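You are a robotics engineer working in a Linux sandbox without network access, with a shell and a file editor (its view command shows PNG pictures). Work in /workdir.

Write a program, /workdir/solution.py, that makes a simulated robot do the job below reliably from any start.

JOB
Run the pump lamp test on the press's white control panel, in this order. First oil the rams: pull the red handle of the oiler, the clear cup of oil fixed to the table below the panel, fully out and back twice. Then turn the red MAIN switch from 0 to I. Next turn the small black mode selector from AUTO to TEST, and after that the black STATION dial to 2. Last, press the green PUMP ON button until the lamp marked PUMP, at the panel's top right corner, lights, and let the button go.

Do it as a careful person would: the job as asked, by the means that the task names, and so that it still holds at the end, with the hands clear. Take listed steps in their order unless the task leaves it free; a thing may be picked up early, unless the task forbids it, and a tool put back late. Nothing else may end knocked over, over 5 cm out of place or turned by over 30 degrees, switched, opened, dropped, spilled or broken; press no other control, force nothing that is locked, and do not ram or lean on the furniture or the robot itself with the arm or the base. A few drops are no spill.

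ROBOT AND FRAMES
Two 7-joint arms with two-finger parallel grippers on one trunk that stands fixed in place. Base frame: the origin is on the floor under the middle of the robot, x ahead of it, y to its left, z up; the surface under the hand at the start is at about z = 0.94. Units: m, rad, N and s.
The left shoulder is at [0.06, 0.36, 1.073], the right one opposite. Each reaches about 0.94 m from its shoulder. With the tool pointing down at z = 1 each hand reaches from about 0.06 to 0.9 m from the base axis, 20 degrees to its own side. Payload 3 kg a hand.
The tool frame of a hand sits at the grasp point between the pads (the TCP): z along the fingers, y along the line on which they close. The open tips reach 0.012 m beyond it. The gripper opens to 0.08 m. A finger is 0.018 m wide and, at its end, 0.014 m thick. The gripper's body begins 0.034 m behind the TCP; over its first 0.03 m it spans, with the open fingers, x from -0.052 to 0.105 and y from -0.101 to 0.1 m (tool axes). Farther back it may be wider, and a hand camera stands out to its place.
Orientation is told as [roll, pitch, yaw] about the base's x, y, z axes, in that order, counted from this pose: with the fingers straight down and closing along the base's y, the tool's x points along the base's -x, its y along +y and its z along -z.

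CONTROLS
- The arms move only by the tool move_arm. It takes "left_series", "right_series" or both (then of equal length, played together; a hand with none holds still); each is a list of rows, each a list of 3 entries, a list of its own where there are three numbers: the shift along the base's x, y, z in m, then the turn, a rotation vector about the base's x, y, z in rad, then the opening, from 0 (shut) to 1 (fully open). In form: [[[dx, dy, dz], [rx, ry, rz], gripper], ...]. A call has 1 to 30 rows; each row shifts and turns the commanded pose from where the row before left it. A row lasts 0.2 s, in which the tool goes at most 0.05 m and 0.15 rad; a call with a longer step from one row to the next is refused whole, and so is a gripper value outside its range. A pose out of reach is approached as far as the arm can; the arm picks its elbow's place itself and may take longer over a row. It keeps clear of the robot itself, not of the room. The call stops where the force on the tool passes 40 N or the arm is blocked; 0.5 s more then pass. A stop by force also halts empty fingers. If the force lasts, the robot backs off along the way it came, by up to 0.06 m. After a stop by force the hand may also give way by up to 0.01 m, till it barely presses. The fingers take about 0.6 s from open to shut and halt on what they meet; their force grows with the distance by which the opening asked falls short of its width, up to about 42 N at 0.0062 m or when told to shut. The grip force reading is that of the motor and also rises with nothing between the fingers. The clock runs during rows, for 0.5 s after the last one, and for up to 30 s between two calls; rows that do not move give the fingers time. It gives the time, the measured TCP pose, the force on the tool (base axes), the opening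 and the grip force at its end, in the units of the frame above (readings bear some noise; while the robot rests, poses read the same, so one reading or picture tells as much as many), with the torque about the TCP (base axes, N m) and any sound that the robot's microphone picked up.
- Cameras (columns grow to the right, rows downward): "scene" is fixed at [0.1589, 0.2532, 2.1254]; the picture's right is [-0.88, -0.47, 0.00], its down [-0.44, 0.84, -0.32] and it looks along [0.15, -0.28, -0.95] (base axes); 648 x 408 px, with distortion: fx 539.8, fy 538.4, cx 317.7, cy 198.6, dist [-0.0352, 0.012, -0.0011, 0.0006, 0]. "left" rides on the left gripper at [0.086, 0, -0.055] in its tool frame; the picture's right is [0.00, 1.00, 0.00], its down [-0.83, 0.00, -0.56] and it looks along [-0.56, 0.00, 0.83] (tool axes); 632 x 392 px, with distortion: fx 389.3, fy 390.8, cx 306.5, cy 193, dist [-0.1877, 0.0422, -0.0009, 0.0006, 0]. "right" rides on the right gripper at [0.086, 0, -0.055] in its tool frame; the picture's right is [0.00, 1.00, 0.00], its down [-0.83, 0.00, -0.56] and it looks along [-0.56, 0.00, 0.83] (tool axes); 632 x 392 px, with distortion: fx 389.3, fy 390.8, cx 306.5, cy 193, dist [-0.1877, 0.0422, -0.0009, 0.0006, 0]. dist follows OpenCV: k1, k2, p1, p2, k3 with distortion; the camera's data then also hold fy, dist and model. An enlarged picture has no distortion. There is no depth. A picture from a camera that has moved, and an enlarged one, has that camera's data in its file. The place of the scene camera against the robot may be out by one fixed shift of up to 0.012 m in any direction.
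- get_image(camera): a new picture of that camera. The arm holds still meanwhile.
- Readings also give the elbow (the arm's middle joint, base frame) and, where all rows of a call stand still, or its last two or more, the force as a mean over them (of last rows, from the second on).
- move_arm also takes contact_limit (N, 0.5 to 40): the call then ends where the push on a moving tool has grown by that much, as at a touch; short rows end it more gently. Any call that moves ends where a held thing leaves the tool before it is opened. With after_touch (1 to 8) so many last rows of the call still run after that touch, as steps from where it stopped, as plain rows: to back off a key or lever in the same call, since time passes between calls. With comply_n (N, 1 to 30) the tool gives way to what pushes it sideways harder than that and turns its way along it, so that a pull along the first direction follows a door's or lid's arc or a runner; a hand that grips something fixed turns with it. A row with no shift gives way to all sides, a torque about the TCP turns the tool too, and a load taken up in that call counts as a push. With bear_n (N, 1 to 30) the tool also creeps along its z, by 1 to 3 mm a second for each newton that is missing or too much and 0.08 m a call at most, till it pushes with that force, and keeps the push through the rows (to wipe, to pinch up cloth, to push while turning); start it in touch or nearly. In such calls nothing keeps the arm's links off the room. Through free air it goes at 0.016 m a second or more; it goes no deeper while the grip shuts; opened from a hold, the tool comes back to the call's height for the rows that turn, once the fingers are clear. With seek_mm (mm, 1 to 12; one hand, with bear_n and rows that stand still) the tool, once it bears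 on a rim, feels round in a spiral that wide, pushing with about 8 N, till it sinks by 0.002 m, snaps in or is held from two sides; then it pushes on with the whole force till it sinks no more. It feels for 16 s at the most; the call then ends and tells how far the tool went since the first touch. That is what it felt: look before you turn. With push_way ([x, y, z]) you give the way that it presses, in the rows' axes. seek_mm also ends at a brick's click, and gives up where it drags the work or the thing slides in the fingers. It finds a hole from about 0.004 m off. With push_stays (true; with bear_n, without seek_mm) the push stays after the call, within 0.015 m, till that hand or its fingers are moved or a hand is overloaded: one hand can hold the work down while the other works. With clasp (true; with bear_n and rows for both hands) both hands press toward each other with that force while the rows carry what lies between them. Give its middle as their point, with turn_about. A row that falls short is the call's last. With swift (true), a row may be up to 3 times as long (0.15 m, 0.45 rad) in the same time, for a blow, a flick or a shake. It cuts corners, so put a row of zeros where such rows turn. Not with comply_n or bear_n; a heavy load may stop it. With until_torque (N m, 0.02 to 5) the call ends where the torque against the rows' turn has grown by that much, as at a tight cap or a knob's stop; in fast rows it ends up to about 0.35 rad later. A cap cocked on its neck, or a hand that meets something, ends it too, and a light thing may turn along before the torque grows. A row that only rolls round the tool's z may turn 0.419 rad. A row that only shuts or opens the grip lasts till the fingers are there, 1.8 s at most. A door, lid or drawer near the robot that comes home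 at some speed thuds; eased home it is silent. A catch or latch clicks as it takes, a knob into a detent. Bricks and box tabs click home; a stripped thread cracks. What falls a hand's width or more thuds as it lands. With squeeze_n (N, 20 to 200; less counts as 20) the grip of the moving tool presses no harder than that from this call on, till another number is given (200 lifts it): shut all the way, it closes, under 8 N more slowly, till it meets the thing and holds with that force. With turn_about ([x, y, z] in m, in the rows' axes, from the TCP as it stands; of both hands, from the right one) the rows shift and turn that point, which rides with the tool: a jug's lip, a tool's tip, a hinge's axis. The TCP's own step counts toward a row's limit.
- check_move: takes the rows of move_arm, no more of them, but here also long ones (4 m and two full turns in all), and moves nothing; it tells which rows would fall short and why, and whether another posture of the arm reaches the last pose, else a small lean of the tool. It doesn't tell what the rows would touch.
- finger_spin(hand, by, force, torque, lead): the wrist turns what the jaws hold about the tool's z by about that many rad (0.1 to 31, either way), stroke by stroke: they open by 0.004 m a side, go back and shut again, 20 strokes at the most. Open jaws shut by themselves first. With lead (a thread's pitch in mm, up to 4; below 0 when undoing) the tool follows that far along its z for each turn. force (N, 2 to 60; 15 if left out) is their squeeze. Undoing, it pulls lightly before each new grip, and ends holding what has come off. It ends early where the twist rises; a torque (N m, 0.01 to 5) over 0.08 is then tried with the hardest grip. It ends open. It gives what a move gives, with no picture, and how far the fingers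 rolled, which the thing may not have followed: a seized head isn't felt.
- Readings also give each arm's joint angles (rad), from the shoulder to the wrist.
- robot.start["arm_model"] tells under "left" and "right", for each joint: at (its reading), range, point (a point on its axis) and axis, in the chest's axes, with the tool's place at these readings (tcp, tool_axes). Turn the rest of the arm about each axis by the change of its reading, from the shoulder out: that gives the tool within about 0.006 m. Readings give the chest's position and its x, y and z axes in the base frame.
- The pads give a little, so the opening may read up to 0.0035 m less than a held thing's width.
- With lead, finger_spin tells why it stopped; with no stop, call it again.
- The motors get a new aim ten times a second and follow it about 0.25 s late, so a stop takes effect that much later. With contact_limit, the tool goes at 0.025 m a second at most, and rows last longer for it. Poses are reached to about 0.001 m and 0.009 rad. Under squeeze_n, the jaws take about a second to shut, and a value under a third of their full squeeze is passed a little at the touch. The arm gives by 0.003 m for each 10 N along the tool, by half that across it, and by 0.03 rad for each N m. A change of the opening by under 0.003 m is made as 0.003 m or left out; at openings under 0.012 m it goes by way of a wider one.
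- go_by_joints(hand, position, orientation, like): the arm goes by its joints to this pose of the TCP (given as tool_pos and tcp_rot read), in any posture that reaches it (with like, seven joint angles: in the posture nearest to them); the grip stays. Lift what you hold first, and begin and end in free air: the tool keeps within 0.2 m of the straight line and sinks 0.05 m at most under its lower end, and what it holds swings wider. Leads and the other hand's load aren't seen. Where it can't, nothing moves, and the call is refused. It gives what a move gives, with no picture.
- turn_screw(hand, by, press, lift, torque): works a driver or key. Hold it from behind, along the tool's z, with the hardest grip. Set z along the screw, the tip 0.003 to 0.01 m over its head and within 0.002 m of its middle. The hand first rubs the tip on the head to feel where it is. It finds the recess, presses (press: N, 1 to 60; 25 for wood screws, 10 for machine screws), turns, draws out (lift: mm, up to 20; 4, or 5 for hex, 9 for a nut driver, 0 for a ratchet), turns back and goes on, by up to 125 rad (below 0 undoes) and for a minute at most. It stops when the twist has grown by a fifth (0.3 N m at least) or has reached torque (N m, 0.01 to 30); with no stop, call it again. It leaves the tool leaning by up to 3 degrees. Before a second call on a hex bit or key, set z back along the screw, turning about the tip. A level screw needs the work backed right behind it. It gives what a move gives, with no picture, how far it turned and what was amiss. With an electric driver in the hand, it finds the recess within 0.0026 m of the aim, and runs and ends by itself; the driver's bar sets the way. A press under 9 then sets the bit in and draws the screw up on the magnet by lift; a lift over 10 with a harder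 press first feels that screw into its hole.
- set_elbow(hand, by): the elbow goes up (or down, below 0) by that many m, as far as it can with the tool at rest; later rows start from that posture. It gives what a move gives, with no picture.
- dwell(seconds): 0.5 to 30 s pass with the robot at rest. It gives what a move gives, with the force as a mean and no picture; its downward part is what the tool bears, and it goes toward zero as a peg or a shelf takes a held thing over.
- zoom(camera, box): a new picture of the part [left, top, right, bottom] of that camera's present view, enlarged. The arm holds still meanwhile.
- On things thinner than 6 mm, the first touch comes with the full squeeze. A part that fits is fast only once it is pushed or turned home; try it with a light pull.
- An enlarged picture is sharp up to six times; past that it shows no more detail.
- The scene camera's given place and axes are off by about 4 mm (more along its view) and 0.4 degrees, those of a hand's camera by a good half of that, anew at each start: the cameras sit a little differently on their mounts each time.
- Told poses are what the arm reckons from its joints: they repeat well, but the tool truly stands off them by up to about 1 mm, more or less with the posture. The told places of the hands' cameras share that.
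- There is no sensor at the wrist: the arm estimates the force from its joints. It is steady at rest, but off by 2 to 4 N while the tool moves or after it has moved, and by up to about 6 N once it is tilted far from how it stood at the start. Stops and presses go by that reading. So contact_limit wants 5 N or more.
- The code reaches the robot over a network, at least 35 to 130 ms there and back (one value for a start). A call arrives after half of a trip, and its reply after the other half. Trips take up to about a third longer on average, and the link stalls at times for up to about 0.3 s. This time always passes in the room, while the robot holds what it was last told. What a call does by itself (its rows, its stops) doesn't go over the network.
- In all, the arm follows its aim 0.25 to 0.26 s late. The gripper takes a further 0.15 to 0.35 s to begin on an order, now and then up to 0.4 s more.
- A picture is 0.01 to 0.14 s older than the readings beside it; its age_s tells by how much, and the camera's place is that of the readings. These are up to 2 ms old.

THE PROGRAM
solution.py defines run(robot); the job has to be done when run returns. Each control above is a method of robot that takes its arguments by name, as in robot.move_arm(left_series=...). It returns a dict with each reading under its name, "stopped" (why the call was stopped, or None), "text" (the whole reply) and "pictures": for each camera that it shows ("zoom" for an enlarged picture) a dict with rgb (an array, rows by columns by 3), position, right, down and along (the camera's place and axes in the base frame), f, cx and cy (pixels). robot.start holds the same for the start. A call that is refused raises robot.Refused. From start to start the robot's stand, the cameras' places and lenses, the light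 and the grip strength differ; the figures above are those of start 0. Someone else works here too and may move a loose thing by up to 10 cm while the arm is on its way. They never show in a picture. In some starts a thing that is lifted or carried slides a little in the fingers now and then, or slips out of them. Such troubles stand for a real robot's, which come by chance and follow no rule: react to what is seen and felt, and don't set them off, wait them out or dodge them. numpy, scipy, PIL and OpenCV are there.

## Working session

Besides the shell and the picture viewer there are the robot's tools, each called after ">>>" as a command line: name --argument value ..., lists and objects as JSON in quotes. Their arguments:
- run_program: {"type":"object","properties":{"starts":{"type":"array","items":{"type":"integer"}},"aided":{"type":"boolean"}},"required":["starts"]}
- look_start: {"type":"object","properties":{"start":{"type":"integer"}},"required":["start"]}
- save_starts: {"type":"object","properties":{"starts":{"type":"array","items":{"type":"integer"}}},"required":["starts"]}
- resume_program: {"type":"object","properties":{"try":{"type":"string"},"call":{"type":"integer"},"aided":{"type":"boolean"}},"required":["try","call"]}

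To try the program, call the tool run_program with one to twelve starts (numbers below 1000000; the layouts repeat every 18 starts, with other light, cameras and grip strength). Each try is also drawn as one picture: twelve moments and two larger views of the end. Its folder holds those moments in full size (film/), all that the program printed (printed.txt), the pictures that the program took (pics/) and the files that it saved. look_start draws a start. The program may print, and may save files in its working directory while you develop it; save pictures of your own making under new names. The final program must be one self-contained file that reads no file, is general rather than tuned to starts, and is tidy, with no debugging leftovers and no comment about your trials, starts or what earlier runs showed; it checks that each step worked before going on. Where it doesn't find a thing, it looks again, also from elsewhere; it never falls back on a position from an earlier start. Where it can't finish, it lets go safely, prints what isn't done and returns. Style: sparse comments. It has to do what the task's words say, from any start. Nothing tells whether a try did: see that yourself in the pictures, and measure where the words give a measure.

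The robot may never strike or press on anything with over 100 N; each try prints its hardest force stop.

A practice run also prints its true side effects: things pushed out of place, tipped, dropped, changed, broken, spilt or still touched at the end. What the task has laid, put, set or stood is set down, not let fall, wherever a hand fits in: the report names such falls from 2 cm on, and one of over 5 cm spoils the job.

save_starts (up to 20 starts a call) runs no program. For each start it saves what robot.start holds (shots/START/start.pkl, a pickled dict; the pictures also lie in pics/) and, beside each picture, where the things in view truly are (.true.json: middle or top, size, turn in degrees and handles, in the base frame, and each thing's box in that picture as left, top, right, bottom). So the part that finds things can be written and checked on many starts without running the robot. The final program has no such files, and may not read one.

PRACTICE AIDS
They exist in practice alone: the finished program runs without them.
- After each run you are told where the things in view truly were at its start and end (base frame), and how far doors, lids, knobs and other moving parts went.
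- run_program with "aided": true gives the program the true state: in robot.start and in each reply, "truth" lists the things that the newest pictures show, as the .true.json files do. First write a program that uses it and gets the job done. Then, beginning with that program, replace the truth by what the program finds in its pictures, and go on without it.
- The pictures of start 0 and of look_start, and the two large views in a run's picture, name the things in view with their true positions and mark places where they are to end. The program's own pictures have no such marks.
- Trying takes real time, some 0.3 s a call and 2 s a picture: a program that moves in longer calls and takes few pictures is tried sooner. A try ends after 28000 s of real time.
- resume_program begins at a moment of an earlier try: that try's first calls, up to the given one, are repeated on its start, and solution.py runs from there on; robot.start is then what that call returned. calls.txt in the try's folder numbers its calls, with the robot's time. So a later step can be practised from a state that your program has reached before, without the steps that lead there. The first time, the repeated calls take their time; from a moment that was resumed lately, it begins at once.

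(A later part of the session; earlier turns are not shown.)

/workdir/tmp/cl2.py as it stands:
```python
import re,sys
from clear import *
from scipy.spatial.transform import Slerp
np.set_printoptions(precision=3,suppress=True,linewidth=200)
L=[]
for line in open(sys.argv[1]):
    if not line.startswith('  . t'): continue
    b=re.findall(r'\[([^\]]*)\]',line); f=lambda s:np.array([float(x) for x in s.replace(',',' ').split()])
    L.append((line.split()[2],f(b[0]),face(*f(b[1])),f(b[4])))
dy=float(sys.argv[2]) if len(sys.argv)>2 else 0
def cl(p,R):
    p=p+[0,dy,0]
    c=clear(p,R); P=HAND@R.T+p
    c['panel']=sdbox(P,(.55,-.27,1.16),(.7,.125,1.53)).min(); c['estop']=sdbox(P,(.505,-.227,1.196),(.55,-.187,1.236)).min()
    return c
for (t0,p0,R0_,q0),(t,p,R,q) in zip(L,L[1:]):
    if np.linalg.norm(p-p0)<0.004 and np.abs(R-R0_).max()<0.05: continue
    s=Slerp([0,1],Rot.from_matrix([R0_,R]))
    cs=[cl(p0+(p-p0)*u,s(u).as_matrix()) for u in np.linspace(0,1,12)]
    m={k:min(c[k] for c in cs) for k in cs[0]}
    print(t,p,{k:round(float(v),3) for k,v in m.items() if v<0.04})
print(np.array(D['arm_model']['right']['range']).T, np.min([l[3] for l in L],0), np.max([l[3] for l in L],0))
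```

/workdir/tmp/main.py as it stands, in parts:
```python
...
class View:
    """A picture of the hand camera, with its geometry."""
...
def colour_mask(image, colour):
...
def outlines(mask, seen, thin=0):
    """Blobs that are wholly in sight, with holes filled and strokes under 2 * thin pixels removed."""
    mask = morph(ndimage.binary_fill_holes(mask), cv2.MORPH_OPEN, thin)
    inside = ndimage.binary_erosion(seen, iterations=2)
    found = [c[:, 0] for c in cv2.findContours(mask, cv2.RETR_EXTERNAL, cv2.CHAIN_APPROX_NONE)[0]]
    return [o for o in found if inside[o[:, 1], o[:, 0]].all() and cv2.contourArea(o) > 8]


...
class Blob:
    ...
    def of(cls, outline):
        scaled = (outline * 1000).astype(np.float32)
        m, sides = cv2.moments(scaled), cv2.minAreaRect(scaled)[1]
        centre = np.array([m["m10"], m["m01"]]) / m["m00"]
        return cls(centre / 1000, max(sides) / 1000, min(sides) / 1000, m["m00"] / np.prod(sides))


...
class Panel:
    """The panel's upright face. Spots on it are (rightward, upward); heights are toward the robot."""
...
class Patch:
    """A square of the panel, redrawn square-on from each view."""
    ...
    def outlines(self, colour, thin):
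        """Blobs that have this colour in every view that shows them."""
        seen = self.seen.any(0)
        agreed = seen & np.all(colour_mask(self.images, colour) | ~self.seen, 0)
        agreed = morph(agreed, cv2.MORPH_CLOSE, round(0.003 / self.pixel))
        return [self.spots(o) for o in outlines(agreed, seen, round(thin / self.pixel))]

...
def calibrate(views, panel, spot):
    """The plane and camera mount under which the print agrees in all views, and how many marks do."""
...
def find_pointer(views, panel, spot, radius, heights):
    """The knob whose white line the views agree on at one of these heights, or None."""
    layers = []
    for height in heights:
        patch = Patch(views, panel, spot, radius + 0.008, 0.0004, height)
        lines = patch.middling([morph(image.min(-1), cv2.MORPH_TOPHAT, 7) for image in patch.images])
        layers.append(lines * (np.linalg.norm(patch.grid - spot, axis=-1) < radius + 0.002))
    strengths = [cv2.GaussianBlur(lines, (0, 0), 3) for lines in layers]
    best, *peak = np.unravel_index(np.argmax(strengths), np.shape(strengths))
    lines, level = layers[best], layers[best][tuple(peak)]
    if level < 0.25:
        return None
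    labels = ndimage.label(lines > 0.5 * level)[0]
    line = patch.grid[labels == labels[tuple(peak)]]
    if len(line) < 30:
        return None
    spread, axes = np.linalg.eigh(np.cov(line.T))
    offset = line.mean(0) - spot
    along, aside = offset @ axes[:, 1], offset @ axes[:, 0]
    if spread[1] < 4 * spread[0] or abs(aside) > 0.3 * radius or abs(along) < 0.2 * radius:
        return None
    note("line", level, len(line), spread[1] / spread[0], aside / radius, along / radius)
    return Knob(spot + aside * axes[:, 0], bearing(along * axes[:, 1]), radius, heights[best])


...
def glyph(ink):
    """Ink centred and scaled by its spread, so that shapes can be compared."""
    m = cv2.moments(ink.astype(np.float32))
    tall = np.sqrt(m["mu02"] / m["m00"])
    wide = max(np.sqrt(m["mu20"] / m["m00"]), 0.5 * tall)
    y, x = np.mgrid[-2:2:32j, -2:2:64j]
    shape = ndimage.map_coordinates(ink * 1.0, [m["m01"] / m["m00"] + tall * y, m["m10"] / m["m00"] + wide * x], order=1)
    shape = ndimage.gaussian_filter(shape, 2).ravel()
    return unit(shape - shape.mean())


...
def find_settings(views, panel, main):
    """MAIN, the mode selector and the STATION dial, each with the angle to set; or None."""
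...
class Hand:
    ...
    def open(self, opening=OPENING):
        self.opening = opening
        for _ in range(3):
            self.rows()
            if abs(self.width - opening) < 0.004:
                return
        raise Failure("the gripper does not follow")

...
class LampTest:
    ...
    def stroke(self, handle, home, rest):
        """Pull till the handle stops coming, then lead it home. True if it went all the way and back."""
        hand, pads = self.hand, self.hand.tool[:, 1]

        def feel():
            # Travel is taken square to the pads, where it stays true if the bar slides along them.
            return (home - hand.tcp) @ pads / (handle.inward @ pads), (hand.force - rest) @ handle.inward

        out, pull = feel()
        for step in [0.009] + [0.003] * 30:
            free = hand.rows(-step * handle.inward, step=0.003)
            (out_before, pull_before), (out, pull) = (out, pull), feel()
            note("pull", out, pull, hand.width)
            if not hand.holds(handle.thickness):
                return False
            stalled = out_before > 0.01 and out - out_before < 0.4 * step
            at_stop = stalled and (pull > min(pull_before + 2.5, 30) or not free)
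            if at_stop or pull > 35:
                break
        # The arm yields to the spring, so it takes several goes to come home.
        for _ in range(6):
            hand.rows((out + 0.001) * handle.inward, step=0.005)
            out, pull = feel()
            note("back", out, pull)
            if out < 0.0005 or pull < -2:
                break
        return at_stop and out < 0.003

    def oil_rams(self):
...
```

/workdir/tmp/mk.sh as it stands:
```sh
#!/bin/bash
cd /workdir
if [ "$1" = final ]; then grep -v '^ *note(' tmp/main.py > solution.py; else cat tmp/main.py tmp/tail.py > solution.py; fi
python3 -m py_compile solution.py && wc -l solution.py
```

>>> run_program --starts '[0,1]' --aided true

```text
start 0: the program ran to its end; ended at 271 s after 201 calls; force stops 0; side effects: none; picture: runs/013_start0/film.png
truly, at the start (base frame, m): oiler handle middle [0.325, 0.08, 0.985], slid to -0.0 (shut 0.0, open 0.035); main switch middle [0.537, -0.116, 1.216], turned to -90.0 degrees (shut -90.0, open 0.0); mode selector middle [0.535, 0.067, 1.265], turned to -40.0 degrees (shut -40.0, open 40.0); station selector middle [0.537, -0.024, 1.216], turned to 60.0 degrees (shut -60.0, open 60.0); pump on button middle [0.544, 0.067, 1.345], slid to -0.0 (shut 0.0, open 0.005); ram up button middle [0.544, -0.116, 1.345], slid to -0.0 (shut 0.0, open 0.005); pump off button middle [0.544, -0.024, 1.345], slid to -0.0 (shut 0.0, open 0.005); ram down button middle [0.544, -0.207, 1.345], slid to -0.0 (shut 0.0, open 0.005); cycle button middle [0.544, 0.067, 1.216], slid to -0.0 (shut 0.0, open 0.005); oiler lid middle [0.4, 0.08, 1.144], turned 0.0 degrees; emergency stop button middle [0.527, -0.207, 1.216], slid to 0.0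 (shut 0.0, open 0.008); oil pad tin middle [0.6, -0.03, 0.948], turned 0.0 degrees
truly, at the end (base frame, m): oiler handle middle [0.325, 0.08, 0.985], slid to -0.0 (shut 0.0, open 0.035); main switch middle [0.537, -0.116, 1.216], turned to -0.0 degrees (shut -90.0, open 0.0); mode selector middle [0.535, 0.067, 1.265], turned to 39.9 degrees (shut -40.0, open 40.0); station selector middle [0.537, -0.024, 1.216], turned to -20.8 degrees (shut -60.0, open 60.0); pump on button middle [0.544, 0.067, 1.345], slid to -0.0 (shut 0.0, open 0.005); ram down button middle [0.544, -0.207, 1.345], slid to -0.0 (shut 0.0, open 0.005); ram up button middle [0.544, -0.116, 1.345], slid to -0.0 (shut 0.0, open 0.005); pump off button middle [0.544, -0.024, 1.345], slid to -0.0 (shut 0.0, open 0.005); emergency stop button middle [0.527, -0.207, 1.216], slid to 0.0 (shut 0.0, open 0.008); oiler lid middle [0.4, 0.08, 1.144], turned 0.0 degrees; oil pad tin middle [0.6, -0.03, 0.948], turned 0.0 degrees
truly, parts that move: oiler handle slides from 0 (shut) to 35 (open) mm: -0 at the start, -0 to 35 on the way, -0 at the end; main switch turns from -90 (shut) to 0 (open) degrees: -90 at the start, -90 to -0 on the way, -0 at the end; mode selector turns from -40 (shut) to 40 (open) degrees: -40 at the start, -40 to 39.9 on the way, 39.9 at the end; station selector turns from -60 (shut) to 60 (open) degrees: 60 at the start, -20.8 to 60 on the way, -20.8 at the end; pump on button slides from 0 (shut) to 5 (open) mm: -0 at the start, -0 to 4 on the way, -0 at the end; ram up button slides from 0 (shut) to 5 (open) mm: -0 at the start, -0 to -0 on the way, -0 at the end; pump off button slides from 0 (shut) to 5 (open) mm: -0 at the start, -0 to -0 on the way, -0 at the end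; ram down button slides from 0 (shut) to 5 (open) mm: -0 at the start, -0 to -0 on the way, -0 at the end
Done: the rams are oiled, the knobs are set and the PUMP lamp is lit.

start 1: the program ran to its end; ended at 277 s after 199 calls; force stops 0; side effects: none; picture: runs/013_start1/film.png
truly, at the start (base frame, m): oiler handle middle [0.325, 0.03, 0.985], slid to -0.0 (shut 0.0, open 0.035); main switch middle [0.537, -0.166, 1.216], turned to -90.0 degrees (shut -90.0, open 0.0); mode selector middle [0.535, 0.017, 1.265], turned to -40.0 degrees (shut -40.0, open 40.0); station selector middle [0.537, -0.074, 1.216], turned to 60.0 degrees (shut -60.0, open 60.0); pump on button middle [0.544, 0.017, 1.345], slid to -0.0 (shut 0.0, open 0.005); ram up button middle [0.544, -0.166, 1.345], slid to -0.0 (shut 0.0, open 0.005); pump off button middle [0.544, -0.074, 1.345], slid to -0.0 (shut 0.0, open 0.005); ram down button middle [0.544, -0.257, 1.345], slid to -0.0 (shut 0.0, open 0.005); emergency stop button middle [0.527, -0.257, 1.216], slid to 0.0 (shut 0.0, open 0.008); oiler lid middle [0.4, 0.03, 1.144], turned 0.0 degrees; cycle button middle [0.544, 0.017, 1.216], slid to -0.0 (shut 0.0, open 0.005)
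truly, at the end (base frame, m): oiler handle middle [0.325, 0.03, 0.985], slid to -0.0 (shut 0.0, open 0.035); main switch middle [0.537, -0.166, 1.216], turned to -0.3 degrees (shut -90.0, open 0.0); mode selector middle [0.535, 0.017, 1.265], turned to 39.9 degrees (shut -40.0, open 40.0); station selector middle [0.537, -0.074, 1.216], turned to -20.1 degrees (shut -60.0, open 60.0); pump on button middle [0.544, 0.017, 1.345], slid to -0.0 (shut 0.0, open 0.005); ram down button middle [0.544, -0.257, 1.345], slid to -0.0 (shut 0.0, open 0.005); ram up button middle [0.544, -0.166, 1.345], slid to -0.0 (shut 0.0, open 0.005); pump off button middle [0.544, -0.074, 1.345], slid to -0.0 (shut 0.0, open 0.005); emergency stop button middle [0.527, -0.257, 1.216], slid to 0.0 (shut 0.0, open 0.008); oiler lid middle [0.4, 0.03, 1.144], turned 0.0 degrees
truly, parts that move: oiler handle slides from 0 (shut) to 35 (open) mm: -0 at the start, -0 to 35 on the way, -0 at the end; main switch turns from -90 (shut) to 0 (open) degrees: -90 at the start, -90 to -0.3 on the way, -0.3 at the end; mode selector turns from -40 (shut) to 40 (open) degrees: -40 at the start, -40 to 39.9 on the way, 39.9 at the end; station selector turns from -60 (shut) to 60 (open) degrees: 60 at the start, -20.1 to 60 on the way, -20.1 at the end; pump on button slides from 0 (shut) to 5 (open) mm: -0 at the start, -0 to 3.9 on the way, -0 at the end; ram up button slides from 0 (shut) to 5 (open) mm: -0 at the start, -0 to -0 on the way, -0 at the end; pump off button slides from 0 (shut) to 5 (open) mm: -0 at the start, -0 to -0 on the way, -0 at the end; ram down button slides from 0 (shut) to 5 (open) mm: -0 at the start, -0 to -0 on the way, -0 at the end
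Done: the rams are oiled, the knobs are set and the PUMP lamp is lit.
```

```bash
cd /workdir; for s in 0 1; do echo == $s; grep -v "^  \. t\|^pull\|^back\|^line\|^lens\|^labels\|^knob" runs/013_start$s/log.txt | cut -c1-330; grep -i "reach\|STOP" runs/013_start$s/log.txt | cut -c1-420; python3 tmp/cl2.py runs/013_start$s/log.txt | awk '$1<130' | grep -v "{}" | head -20; done
```

```text
== 0
view 0
view 1
SKIPPED find_main [0.1149 1.2176]
SKIPPED find_main [0.1149 1.2176]
panel 0.6904 0.5508 [0.0339 1.2506] -0.1990 0.5512 189 []
view 2
view 3
SKIPPED find_main [0.1173 1.2184]
SKIPPED find_main [0.1173 1.2174]
panel 0.6284 0.5500 [0.0628 1.2439] 0.2810 0.5497 263 []
view 4
view 5
SKIPPED find_main [0.1171 1.2196]
SKIPPED find_main [0.1171 1.2196]
panel 0.9007 0.5476 [0.0656 1.2401] 0.2583 0.5481 179 []
view 6
view 7
SKIPPED find_main [0.1156 1.2183]
SKIPPED find_main [0.1156 1.2183]
panel 0.8496 0.5500 [0.0641 1.2398] -0.0124 0.5501 153 []
view 8
view 9
panel -0.0899 0.5519 [0.1031 1.1669] -0.0705 0.5512 70 [([0.1151, 1.2179])]
view 10
view 11
view 12
calibration 0.1154 0.5496 [-0.0007 -0.0005 -0.0009 -0.0019  0.     -0.0005] 788
SKIPPED find_settings None
found None [0.5424 0.0674 1.3452]
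view 13
view 14
view 15
calibration 0.1157 0.5495 [-0.0003 -0.0005 -0.0009 -0.0019  0.0014  0.0008] 888
SKIPPED find_settings {'MAIN': (Knob(spot=([0.1169, 1.2161]), angle=(-90.24774392574467), radius=(0.021153615670071357), height=(0.030563073697551003)), (-0.6239887693750882)), 'mode': (Knob(spot=([-0.0659,  1.265 ]), angle=(-40.37850342383743), radius=(0.013401512715582875), height=(0.030325835416574312)), (40.37850342383743)),
found None [0.5421 0.0673 1.345 ]
view 16
view 17
view 18
calibration 0.0739 0.5494 [-0.0003 -0.0004 -0.0012 -0.002   0.0013  0.001 ] 1056
found {'MAIN': (Knob(spot=([0.1162, 1.2162]), angle=(-90.92042323022358), radius=(0.02124901264121119), height=(0.030630594297113473)), (-0.2716792854464829)), 'mode': (Knob(spot=([-0.0665,  1.2649]), angle=(-40.16321160024804), radius=(0.013378421180511985), height=(0.03056372420603387)), (40.16321160024804)), 'STATION': (Knob(
view 19
view 20
handle [0.3152 0.0795 0.9861 0.1752 0.0631 0.0171] 337 2
SKIPPED find_handle Handle(centre=([0.3152, 0.0795, 0.9861]), heading=(0.17524038326696617), length=(0.06305285028559394), thickness=(0.017105433864840203))
view 21
handle [0.3152 0.0797 0.9856 0.2104 0.0631 0.0171] 483 3
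SKIPPED find_handle Handle(centre=([0.3152, 0.0797, 0.9856]), heading=(0.21036341284181628), length=(0.06307124149900506), thickness=(0.017071096440055084))
view 22
handle [0.3152 0.0799 0.9843 0.2283 0.0635 0.0171] 641 4
SKIPPED find_handle Handle(centre=([0.3152, 0.0799, 0.9843]), heading=(0.22832250578217467), length=(0.06353377610635977), thickness=(0.017113968854558063))
view 23
handle [0.3151 0.08   0.9839 0.1815 0.0637 0.0171] 763 5
view 24
view 25
handle [0.3153 0.0802 0.9846 0.276  0.0642 0.0173] 666 2
view 26
view 27
SKIPPED find_pointer Knob(spot=([0.1159, 1.2158]), angle=(0.0), radius=(0.021211379208489336), height=(0.029814516683887002))
view 28
SKIPPED find_pointer Knob(spot=([0.116 , 1.2158]), angle=(-0.3172030021013216), radius=(0.021211379208489336), height=(0.029814516683887002))
view 29
pointer Knob(spot=([0.1155, 1.2158]), angle=(0.02961138814949416), radius=(0.021211379208489336), height=(0.029814516683887002))
view 30
view 31
pointer Knob(spot=([-0.0654,  1.2643]), angle=(39.24778747029829), radius=(0.01337092248424067), height=(0.029933017461340417))
view 32
view 33
pointer Knob(spot=([0.0243, 1.2156]), angle=(-20.659252818220374), radius=(0.019203131144015312), height=(0.030084726482758083))
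view 34
SKIPPED find_lamp [0.2148 1.4861]
view 35
SKIPPED find_lamp [0.2146 1.4852]
view 36
view 37
lamp [0.2146 1.4856] 0.38583204 1.3703704
  . t 264.3 [0.5296 0.0673 1.3455] [0.  0.  0.2] F [-3.1, 0.2, 1.2] T [0.02, 0.01, -0.22] w 0.0000 g 32.7000 q [ 0.9  -0.13  0.01  1.97 -1.77  0.94 -1.24] STOP stopped in row 17 (right hand): the force on the tool changed by as much as was asked; the commanded pose now lies on the row's line, as far along as the tool got ['heard: click', "stopped in row 17 (right hand): the force on the tool changed by as much as was
124.5 [0.284 0.061 1.009] {'cup': 0.038, 'lid': 0.035}
126.7 [0.315 0.061 0.985] {'table': 0.009, 'plate': 0.028, 'cup': 0.007, 'lid': 0.03}
== 1
view 0
view 1
SKIPPED find_main [0.1658 1.221 ]
SKIPPED find_main [0.1658 1.221 ]
panel 0.1777 0.5506 [0.0943 1.2515] 0.0276 0.5508 176 []
view 2
view 3
SKIPPED find_main [0.163  1.2202]
SKIPPED find_main [0.163  1.2202]
panel -0.1481 0.5527 [0.095  1.2472] -0.1932 0.5526 209 []
view 4
view 5
SKIPPED find_main [0.1621 1.2198]
SKIPPED find_main [0.1621 1.2198]
panel 0.1560 0.5513 [0.0986 1.2383] -0.2017 0.5521 178 []
view 6
view 7
SKIPPED find_main [0.1671 1.2202]
SKIPPED find_main [0.1671 1.2202]
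panel -0.0108 0.5514 [0.1016 1.2447] 0.1171 0.5517 207 []
view 8
view 9
panel 0.0293 0.5516 [0.156  1.2286] -0.9361 0.5520 62 [([0.1585, 1.2201])]
view 10
view 11
view 12
calibration 0.0431 0.5493 [-0.0009 -0.0028 -0.0018 -0.0007 -0.0021 -0.004 ] 757
SKIPPED find_settings {'MAIN': (Knob(spot=([0.1656, 1.2146]), angle=(-89.86336121084155), radius=(0.021108554386056178), height=(0.030833786917151287)), (-1.0481563007839742e-13)), 'mode': (Knob(spot=([-0.0167,  1.2643]), angle=(-39.85625622367564), radius=(0.013565688702861723), height=(0.030324434707158895)), (39.8562562236756
found None [0.5423 0.017  1.3445]
view 13
view 14
view 15
calibration 0.1399 0.5492 [-0.001  -0.0027 -0.002  -0.001  -0.0021 -0.0034] 894
SKIPPED find_settings None
found None [0.5424 0.0171 1.3445]
view 16
view 17
view 18
calibration 0.1216 0.5491 [-0.001  -0.0031 -0.0013  0.0002 -0.0025 -0.0038] 1198
found {'MAIN': (Knob(spot=([0.1663, 1.2147]), angle=(-90.36866909394764), radius=(0.02125818090527657), height=(0.030493194015718383)), (-0.1120680736847894)), 'mode': (Knob(spot=([-0.0157,  1.2644]), angle=(-39.57700365445702), radius=(0.013504856649372773), height=(0.03051469379043019)), (39.57700365445702)), 'STATION': (Knob(
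view 19
view 20
handle [0.3144 0.0302 0.9837 0.0155 0.0638 0.0174] 334 2
SKIPPED find_handle Handle(centre=([0.3144, 0.0302, 0.9837]), heading=(0.015535563943298886), length=(0.06376972084840962), thickness=(0.017393802329512032))
view 21
handle [ 0.3144  0.0303  0.9837 -0.0133  0.0637  0.0174] 475 3
SKIPPED find_handle Handle(centre=([0.3144, 0.0303, 0.9837]), heading=(-0.013251715299968103), length=(0.06367595962495828), thickness=(0.017407673297767802))
view 22
handle [ 0.3146  0.0303  0.9839 -0.0277  0.0637  0.0174] 634 4
SKIPPED find_handle Handle(centre=([0.3146, 0.0303, 0.9839]), heading=(-0.027720767473436658), length=(0.06371538750063432), thickness=(0.017366590024068037))
view 23
handle [0.3146 0.0304 0.9836 0.0041 0.0639 0.0173] 782 5
view 24
view 25
handle [ 0.3151  0.0301  0.9842 -0.1179  0.0639  0.0175] 674 2
view 26
view 27
SKIPPED find_pointer Knob(spot=([0.1667, 1.2149]), angle=(0.0), radius=(0.02100870683508832), height=(0.030363519820245946))
view 28
SKIPPED find_pointer Knob(spot=([0.1666, 1.2149]), angle=(-0.1341342020692566), radius=(0.02100870683508832), height=(0.030363519820245946))
view 29
pointer Knob(spot=([0.1665, 1.2149]), angle=(0.04804013671707332), radius=(0.02100870683508832), height=(0.030363519820245946))
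view 30
view 31
pointer Knob(spot=([-0.0146,  1.2637]), angle=(38.88717049858255), radius=(0.01330557929547121), height=(0.029645062031588402))
view 32
view 33
pointer Knob(spot=([0.0749, 1.2148]), angle=(-19.62355913644575), radius=(0.019141923655142255), height=(0.02969967161738295))
view 34
SKIPPED find_lamp [0.2649 1.4842]
view 35
SKIPPED find_lamp [0.265  1.4843]
view 36
view 37
lamp [0.2654 1.4842] 0.40840518 1.307437
  . t 270.4 [0.5294 0.0163 1.3441] [-0.2  0.   0.1] F [-0.6, -0.5, 1.0] T [0.0, -0.03, -0.11] w 0.0000 g 17.1000 q [ 0.82 -0.25  0.02  2.09 -1.81  0.87 -1.22] STOP stopped in row 16 (right hand): the force on the tool changed by as much as was asked; the commanded pose now lies on the row's line, as far along as the tool got ['heard: click', "stopped in row 16 (right hand): the force on the tool changed by as much as
124.7 [0.314 0.01  0.985] {'table': 0.009, 'cup': 0.026, 'lid': 0.04}
```

```bash
cd /workdir; awk '/^view 12/,/^view 13/' runs/013_start0/log.txt | grep -v "^  \. t" | cut -c1-250; echo; awk '/^view 15/,/^view 16/' runs/013_start1/log.txt | grep -v "^  \. t"| cut -c1-250; ls tmp
```

```text
view 12
calibration 0.1154 0.5496 [-0.0007 -0.0005 -0.0009 -0.0019  0.     -0.0005] 788
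line 0.8303206 258 27.2248 -0.0563 -0.6489
knob [ 0.0253  1.216  59.7741  0.0192  0.0301  0.019   0.0052] 623 3
line 0.8417858 133 9.5077 -0.1531 0.7712
knob [ -0.066    1.2651 -40.2641   0.0135   0.0303   0.0131   0.005 ] 510 3
labels ('AUTO', 'TEST') [0.9532 0.9677] [-55.1287  54.4714]
labels ('1', '2', '3', '4') [0.7811 0.9568 0.8289 0.8766] [-61.2217 -20.5854  20.3297  60.3542]
SKIPPED find_settings None
found None [0.5424 0.0674 1.3452]
view 13

view 15
calibration 0.1399 0.5492 [-0.001  -0.0027 -0.002  -0.001  -0.0021 -0.0034] 894
line 0.9142485 239 31.5772 -0.0980 -0.6443
knob [ 0.0753  1.2146 60.6091  0.0193  0.0305  0.0189  0.0052] 552 3
line 0.9164225 140 7.7051 -0.2767 0.7124
knob [ -0.016    1.2644 -40.2422   0.0135   0.0303   0.0131   0.0052] 473 3
labels ('AUTO', 'TEST') [0.9712 0.9716] [-55.1102  54.9305]
labels ('1', '2', '3', '4') [0.7646 0.9644 0.8278 0.8833] [-61.0029 -20.1951  20.4425  60.5978]
SKIPPED find_settings None
found None [0.5424 0.0171 1.3445]
view 16
base.py
cl2.py
clear.py
fall.py
geo.py
kin.py
m_left.png
m_right.png
m_scene.png
main.py
mk.sh
mont.py
o1.png
o2.png
off.py
see.py
see_old.py
sm.py
t.png
t1.py
t2.py
t3.py
t4.py
tab.py
tail.py
tile.py
```

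```bash
cd /workdir; cat tmp/off.py; cat > tmp/dbg1.py <<'EOF'
import sys,pickle,numpy as np,cv2
src=open('/workdir/tmp/main.py').read()
def note(*a): print('   ',*a)
exec(src)
np.set_printoptions(precision=4,suppress=True,linewidth=200)
def load(d,n):
    p=pickle.load(open(f'{d}/v{n:02d}.pkl','rb')); return View(p['pic'],p['p'],p['R'],p['w'])
tiles=[]
for d,first,ns,main in (('runs/013_start0',(8,9),(10,11,12),[0.1151,1.2179]),('runs/013_start1',(8,9),(13,14,15),[0.1585,1.2201])):
    f=[load(d,n) for n in first]; v=[load(d,n) for n in ns]; main=np.array(main)
    panel,mount,n=calibrate(f+v,Panel(0,0.551),main+[-0.06,0.07])
    P=Patch(v,panel,main,0.25,0.001)
    for o in P.outlines('red',0.007):
        b=Blob.of(o); print(b)
        if b.length<0.07: print(find_pointer(v,panel,b.centre,b.width/2,np.arange(0.02,0.04,0.001)))
    Q=Patch(v,panel,main,0.06,0.0004)
    row=[(np.clip(im,0,1.2)*200*np.where(s,1,0.5)[...,None]).astype(np.uint8) for im,s in zip(Q.images,Q.seen)]
    seen=Q.seen.any(0); ag=seen&np.all(colour_mask(Q.images,'red')|~Q.seen,0)
    row.append(np.dstack([ag*255]*3).astype(np.uint8))
    tiles.append(np.hstack(row))
cv2.imwrite('tmp/o1.png',np.vstack(tiles)[...,::-1])
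EOF
python3 tmp/dbg1.py
```

```text
import pickle,sys,time,glob
from see import *
np.set_printoptions(precision=4,suppress=True,linewidth=200)
def V(f):
    d=pickle.load(open(f,'rb')); return View(d['pic'],d['p'],d['R'],d.get('w',0.08 if f[-6:-4] in('s0','s1') else 0.0 if f[-6:-4] in ('b0','l1') else 0.036))
def TR(f):
    return {t['name']:t for t in pickle.load(open(f,'rb'))['truth']}
Blob(centre=array([0.2266, 1.1918]), length=0.07141778564453125, width=0.04525482940673828, fill=np.float64(0.7052909057520436))
Blob(centre=array([0.1172, 1.2124]), length=0.045, width=0.03900000762939453, fill=np.float64(0.8330484417986318))
None
Blob(centre=array([0.0251, 1.346 ]), length=0.02, width=0.01799999809265137, fill=np.float64(0.823611118911226))
None
Blob(centre=array([0.2775, 1.1902]), length=0.07212489318847656, width=0.044547725677490234, fill=np.float64(0.7113289857143925))
Blob(centre=array([0.168 , 1.2098]), length=0.047168346405029295, width=0.04064914321899414, fill=np.float64(0.8313545337706006))
None
Blob(centre=array([0.076 , 1.3442]), length=0.022, width=0.019, fill=np.float64(0.7906698564593302))
None
```

View /workdir/tmp/o1.png

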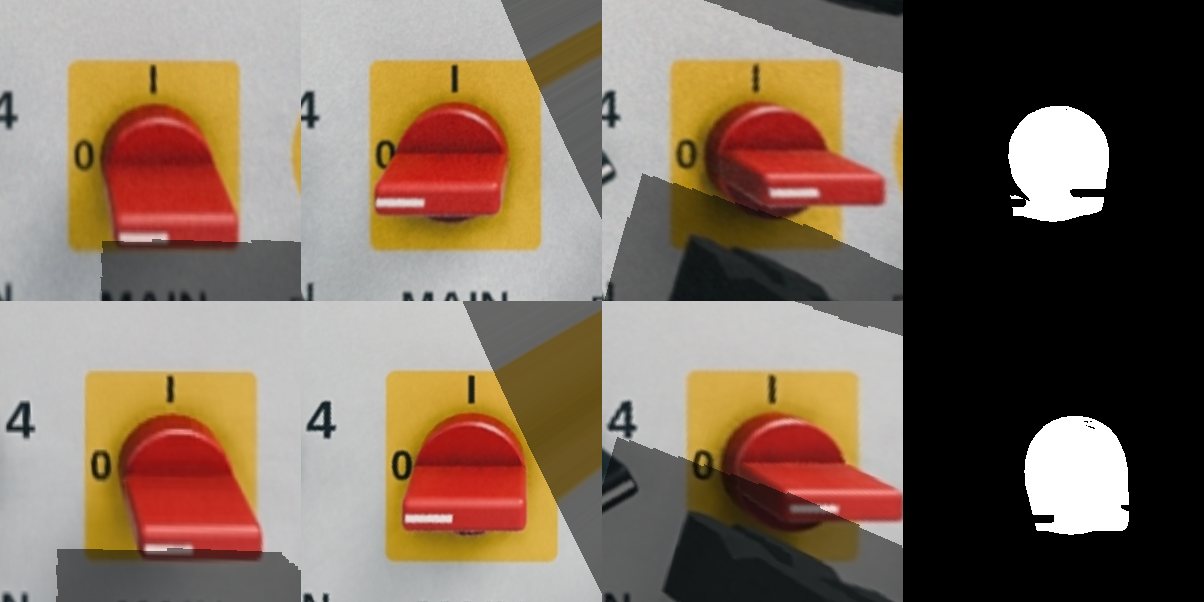

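```bash
cd /workdir; sed -i 's/abs(aside) > 0.3 \* radius/abs(aside) > 0.5 * radius/' tmp/main.py; python3 tmp/dbg1.py; grep -h "^line" runs/01[0-3]*/log.txt | awk '{a=$5<0?-$5:$5; print a}' | sort -n | tail -15
```

```text
Blob(centre=array([0.2266, 1.1918]), length=0.07141778564453125, width=0.04525482940673828, fill=np.float64(0.7052909057520436))
Blob(centre=array([0.1172, 1.2124]), length=0.045, width=0.03900000762939453, fill=np.float64(0.8330484417986318))
    line 0.8241062 221 28.17770035666154 -0.34896418976383975 0.6554184863826557
Knob(spot=array([0.1171, 1.2192]), angle=np.float64(-90.43647833404724), radius=0.019500003814697266, height=np.float64(0.03700000000000002))
Blob(centre=array([0.0251, 1.346 ]), length=0.02, width=0.01799999809265137, fill=np.float64(0.823611118911226))
None
Blob(centre=array([0.2775, 1.1902]), length=0.07212489318847656, width=0.044547725677490234, fill=np.float64(0.7113289857143925))
Blob(centre=array([0.168 , 1.2098]), length=0.047168346405029295, width=0.04064914321899414, fill=np.float64(0.8313545337706006))
    line 0.86731386 249 27.49645945763589 -0.3138614958196463 0.7000437313418255
Knob(spot=array([0.1682, 1.2162]), angle=np.float64(-88.555202617402), radius=0.02032457160949707, height=np.float64(0.03500000000000002))
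Blob(centre=array([0.076 , 1.3442]), length=0.022, width=0.019, fill=np.float64(0.7906698564593302))
None
0.1771
0.1778
0.179
0.1828
0.187
0.1948
0.1979
0.2055
0.2251
0.2299
0.2438
0.2573
0.2668
0.2755
0.2767
```

```bash
cd /workdir; cat > tmp/dbg2.py <<'EOF'
import sys,pickle,numpy as np,cv2,glob,re,warnings
warnings.simplefilter('ignore')
src=open('/workdir/tmp/main.py').read()
V=[0]
def note(*a):
    if V[0]: print('   ',*a)
exec(src)
np.set_printoptions(precision=4,suppress=True,linewidth=200)
def load(d,n):
    p=pickle.load(open(f'{d}/v{n:02d}.pkl','rb')); return View(p['pic'],p['p'],p['R'],p['w'])
jobs=[(f'runs/013_start{s}',(8,9),ns) for s in (0,1) for ns in ((10,11,12),(13,14,15),(16,17,18))]
jobs+=[(d,(0,1),(2,3,4)) for d in sorted(glob.glob('runs/01[0-2]_*'))+sys.argv[1:]]
for d,first,ns in jobs:
    f=[load(d,n) for n in first]; v=[load(d,n) for n in ns]
    l=[x for x in open(d+'/log.txt') if x.startswith('panel')][-1]
    main=np.array([float(x) for x in re.findall(r'\(\[([^\]]*)\]',l)[0].split(',')])
    panel,mount,n=calibrate(f+v,Panel(0,0.551),main+[-0.06,0.07])
    s=find_settings(v,panel,main)
    print(d,ns,s and ' | '.join('%s %.1f h%.4f r%.4f ->%.1f'%(k.spot,k.angle,k.height,k.radius,t) for k,t in s.values()))
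EOF
python3 tmp/dbg2.py
```

```text
runs/013_start0 (10, 11, 12) [0.1164 1.2163] -90.3 h0.0307 r0.0211 ->-0.0 | [-0.066   1.2651] -40.3 h0.0303 r0.0135 ->40.3 | [0.0253 1.216 ] 59.8 h0.0301 r0.0192 ->-20.6
runs/013_start0 (13, 14, 15) [0.1169 1.216 ] -90.2 h0.0306 r0.0212 ->-0.6 | [-0.066  1.265] -40.4 h0.0303 r0.0134 ->40.4 | [0.0255 1.2158] 60.1 h0.0302 r0.0192 ->-20.4
runs/013_start0 (16, 17, 18) [0.1162 1.2162] -90.9 h0.0306 r0.0212 ->-0.3 | [-0.0665  1.2649] -40.1 h0.0306 r0.0134 ->40.1 | [0.025 1.216] 59.4 h0.0301 r0.0192 ->-20.6
runs/013_start1 (10, 11, 12) [0.1655 1.2146] -89.9 h0.0308 r0.0211 ->-0.0 | [-0.0168  1.2643] -40.0 h0.0303 r0.0136 ->40.0 | [0.0743 1.2148] 60.3 h0.0304 r0.0192 ->-20.3
runs/013_start1 (13, 14, 15) [0.1667 1.2144] -89.6 h0.0307 r0.0212 ->-0.4 | [-0.016   1.2644] -40.0 h0.0303 r0.0135 ->40.0 | [0.0752 1.2146] 60.6 h0.0305 r0.0193 ->-20.3
runs/013_start1 (16, 17, 18) [0.1661 1.2147] -90.4 h0.0305 r0.0213 ->-0.1 | [-0.0159  1.2644] -39.5 h0.0306 r0.0135 ->39.5 | [0.0751 1.215 ] 59.7 h0.0300 r0.0192 ->-20.2
runs/010_start21 (2, 3, 4) [0.1157 1.2147] -90.6 h0.0310 r0.0212 ->-0.2 | [-0.067   1.2641] -40.2 h0.0303 r0.0135 ->40.2 | [0.0245 1.2147] 59.9 h0.0303 r0.0192 ->-20.3
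runs/011_start22 (2, 3, 4) [0.1655 1.2172] -90.6 h0.0309 r0.0212 ->-0.3 | [-0.0176  1.266 ] -40.5 h0.0305 r0.0136 ->40.5 | [0.0741 1.2168] 59.3 h0.0302 r0.0193 ->-20.5
runs/011_start23 (2, 3, 4) [0.1146 1.2149] -90.2 h0.0310 r0.0211 ->-0.2 | [-0.0681  1.2641] -40.6 h0.0303 r0.0135 ->40.6 | [0.0234 1.2147] 59.7 h0.0302 r0.0192 ->-20.4
runs/011_start24 (2, 3, 4) [0.1151 1.2156] -90.0 h0.0308 r0.0211 ->-0.0 | [-0.0675  1.2649] -40.1 h0.0304 r0.0135 ->40.1 | [0.0239 1.2155] 60.1 h0.0303 r0.0192 ->-20.5
runs/011_start25 (2, 3, 4) [0.1665 1.2152] -90.6 h0.0309 r0.0212 ->-0.3 | [-0.016   1.2644] -39.6 h0.0304 r0.0135 ->39.6 | [0.0753 1.215 ] 59.4 h0.0302 r0.0193 ->-20.5
runs/011_start26 (2, 3, 4) [0.1152 1.2155] -90.0 h0.0308 r0.0212 ->-0.1 | [-0.0682  1.2648] -40.5 h0.0304 r0.0136 ->40.5 | [0.0236 1.2153] 59.7 h0.0302 r0.0193 ->-20.4
runs/011_start27 (2, 3, 4) [0.1157 1.2151] -90.5 h0.0307 r0.0211 ->-0.1 | [-0.0669  1.2638] -40.5 h0.0304 r0.0135 ->40.5 | [0.0245 1.2147] 59.8 h0.0302 r0.0192 ->-20.6
runs/012_start25 (2, 3, 4) [0.1651 1.2151] -90.1 h0.0309 r0.0212 ->-0.1 | [-0.0178  1.2644] -39.8 h0.0304 r0.0136 ->39.8 | [0.0738 1.2149] 59.5 h0.0304 r0.0193 ->-20.3
runs/012_start28 (2, 3, 4) [0.1659 1.2148] -90.1 h0.0308 r0.0212 ->-0.0 | [-0.0171  1.2637] -40.8 h0.0303 r0.0135 ->40.8 | [0.0746 1.2144] 59.9 h0.0303 r0.0192 ->-20.4
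runs/012_start29 (2, 3, 4) [0.1168 1.2151] -90.4 h0.0307 r0.0212 ->-0.0 | [-0.0661  1.2645] -40.4 h0.0303 r0.0135 ->40.4 | [0.0255 1.2151] 59.3 h0.0304 r0.0192 ->-20.5
runs/012_start30 (2, 3, 4) [0.115  1.2158] -90.3 h0.0314 r0.0212 ->-0.1 | [-0.0675  1.2647] -40.3 h0.0303 r0.0136 ->40.3 | [0.0239 1.2156] 59.7 h0.0305 r0.0193 ->-20.6
```

```bash
cd /workdir; for r in runs/012_start25 runs/012_start28 runs/013_start1; do echo $r; grep -h "^pull\|^back" $r/log.txt | awk '{printf "%s %.1f/%.0f  ", substr($1,1,1), $2*1000, $3} END {print ""}'; done
```

```text
runs/012_start25
p 5.1/9  p 8.2/11  p 10.5/11  p 12.7/13  p 15.3/15  p 17.4/16  p 20.4/18  p 23.0/19  p 25.2/20  p 27.5/20  p 30.9/22  p 33.0/23  p 34.7/26  p 34.6/30  b 6.7/5  b 0.0/4  p 7.4/11  p 10.1/13  p 12.6/15  p 14.8/16  p 17.5/15  p 20.6/17  p 22.7/18  p 25.4/21  p 27.7/21  p 30.2/22  p 32.7/23  p 34.7/26  p 34.5/31  b 8.1/6  b 0.3/3  
runs/012_start28
p 6.4/8  p 9.2/8  p 11.4/10  p 13.9/12  p 16.3/13  p 19.3/14  p 21.6/15  p 24.3/16  p 26.9/17  p 29.6/18  p 32.2/19  p 34.8/19  p 35.6/25  b 6.3/3  b 0.5/-1  p 6.3/8  p 9.1/10  p 11.9/10  p 13.7/12  p 17.0/13  p 19.8/14  p 21.7/16  p 24.4/17  p 27.1/18  p 29.6/19  p 32.4/20  p 34.9/21  p 35.7/27  b 6.5/5  b 0.4/1  
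runs/013_start1
p 4.6/10  p 7.7/12  p 9.9/13  p 12.7/14  p 14.9/14  p 17.2/15  p 20.0/17  p 22.6/18  p 25.1/19  p 28.0/21  p 30.5/21  p 33.2/24  p 34.7/26  p 34.8/31  b 7.0/7  b 0.6/4  b -0.4/4  p 5.6/11  p 8.4/12  p 10.7/13  p 13.3/14  p 16.2/15  p 18.4/16  p 21.6/17  p 23.6/19  p 26.4/20  p 29.2/22  p 31.4/22  p 33.8/23  p 34.9/27  b 6.3/5  b 0.5/4  
```

```bash
cd /workdir; python3 - <<'EOF'
p='tmp/main.py'; s=open(p).read()
s=s.replace("        return at_stop and out < 0.003\n","        return at_stop and (out < 0.003 or pull < -2)\n")
old='''    y, x = np.mgrid[-2:2:32j, -2:2:64j]
    shape = ndimage.map_coordinates(ink * 1.0, [m["m01"] / m["m00"] + tall * y, m["m10"] / m["m00"] + wide * x], order=1)
    shape = ndimage.gaussian_filter(shape, 2).ravel()
'''
new='''    y, x = np.mgrid[-2:2:32j, -2:2:64j]
    grid = [m["m01"] / m["m00"] + tall * y, m["m10"] / m["m00"] + wide * x]
    shape = ndimage.gaussian_filter(ndimage.map_coordinates(ink * 1.0, grid, order=1), 2).ravel()
'''
assert old in s
s=s.replace(old,new)
open(p,'w').write(s)
EOF
tmp/mk.sh final; awk 'length>120 {print FILENAME": "FNR}' solution.py; grep -n "note\|pickle\|open(" solution.py; python3 -m pyflakes solution.py 2>&1 | head; grep -n "#" solution.py; python3 tmp/dbg2.py | tail -3; md5sum solution.py
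```

```text
788 solution.py
570:    def open(self, opening=OPENING):
616:        hand.open()
699:            hand.open()
726:        hand.open()
757:        hand.open(0.0)
python3.13: No module named pyflakes
49:# ---------------------------------------------------------------- pictures
227:# ---------------------------------------------------------------- the panel
449:    # The two words stand wider apart than the selector's two stops.
477:# ---------------------------------------------------------------- the oiler
520:# ---------------------------------------------------------------- the arm
598:# ---------------------------------------------------------------- the job
633:        # Bring the camera round by the right, where the wrist has room to turn.
663:            # Travel is taken square to the pads, where it stays true if the bar slides along them.
676:        # The arm yields to the spring, so it takes several goes to come home.
728:        # Level the hand before drawing back, since a low end of it would pass over the oiler.
runs/012_start28 (2, 3, 4) [0.1659 1.2148] -90.1 h0.0308 r0.0212 ->-0.0 | [-0.0171  1.2637] -40.8 h0.0303 r0.0135 ->40.8 | [0.0746 1.2144] 59.9 h0.0303 r0.0192 ->-20.4
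runs/012_start29 (2, 3, 4) [0.1168 1.2151] -90.4 h0.0307 r0.0212 ->-0.0 | [-0.0661  1.2645] -40.4 h0.0303 r0.0135 ->40.4 | [0.0255 1.2151] 59.3 h0.0304 r0.0192 ->-20.5
runs/012_start30 (2, 3, 4) [0.115  1.2158] -90.3 h0.0314 r0.0212 ->-0.1 | [-0.0675  1.2647] -40.3 h0.0303 r0.0136 ->40.3 | [0.0239 1.2156] 59.7 h0.0305 r0.0193 ->-20.6
500c86273ad8375f0162355d201cf553  solution.py
```

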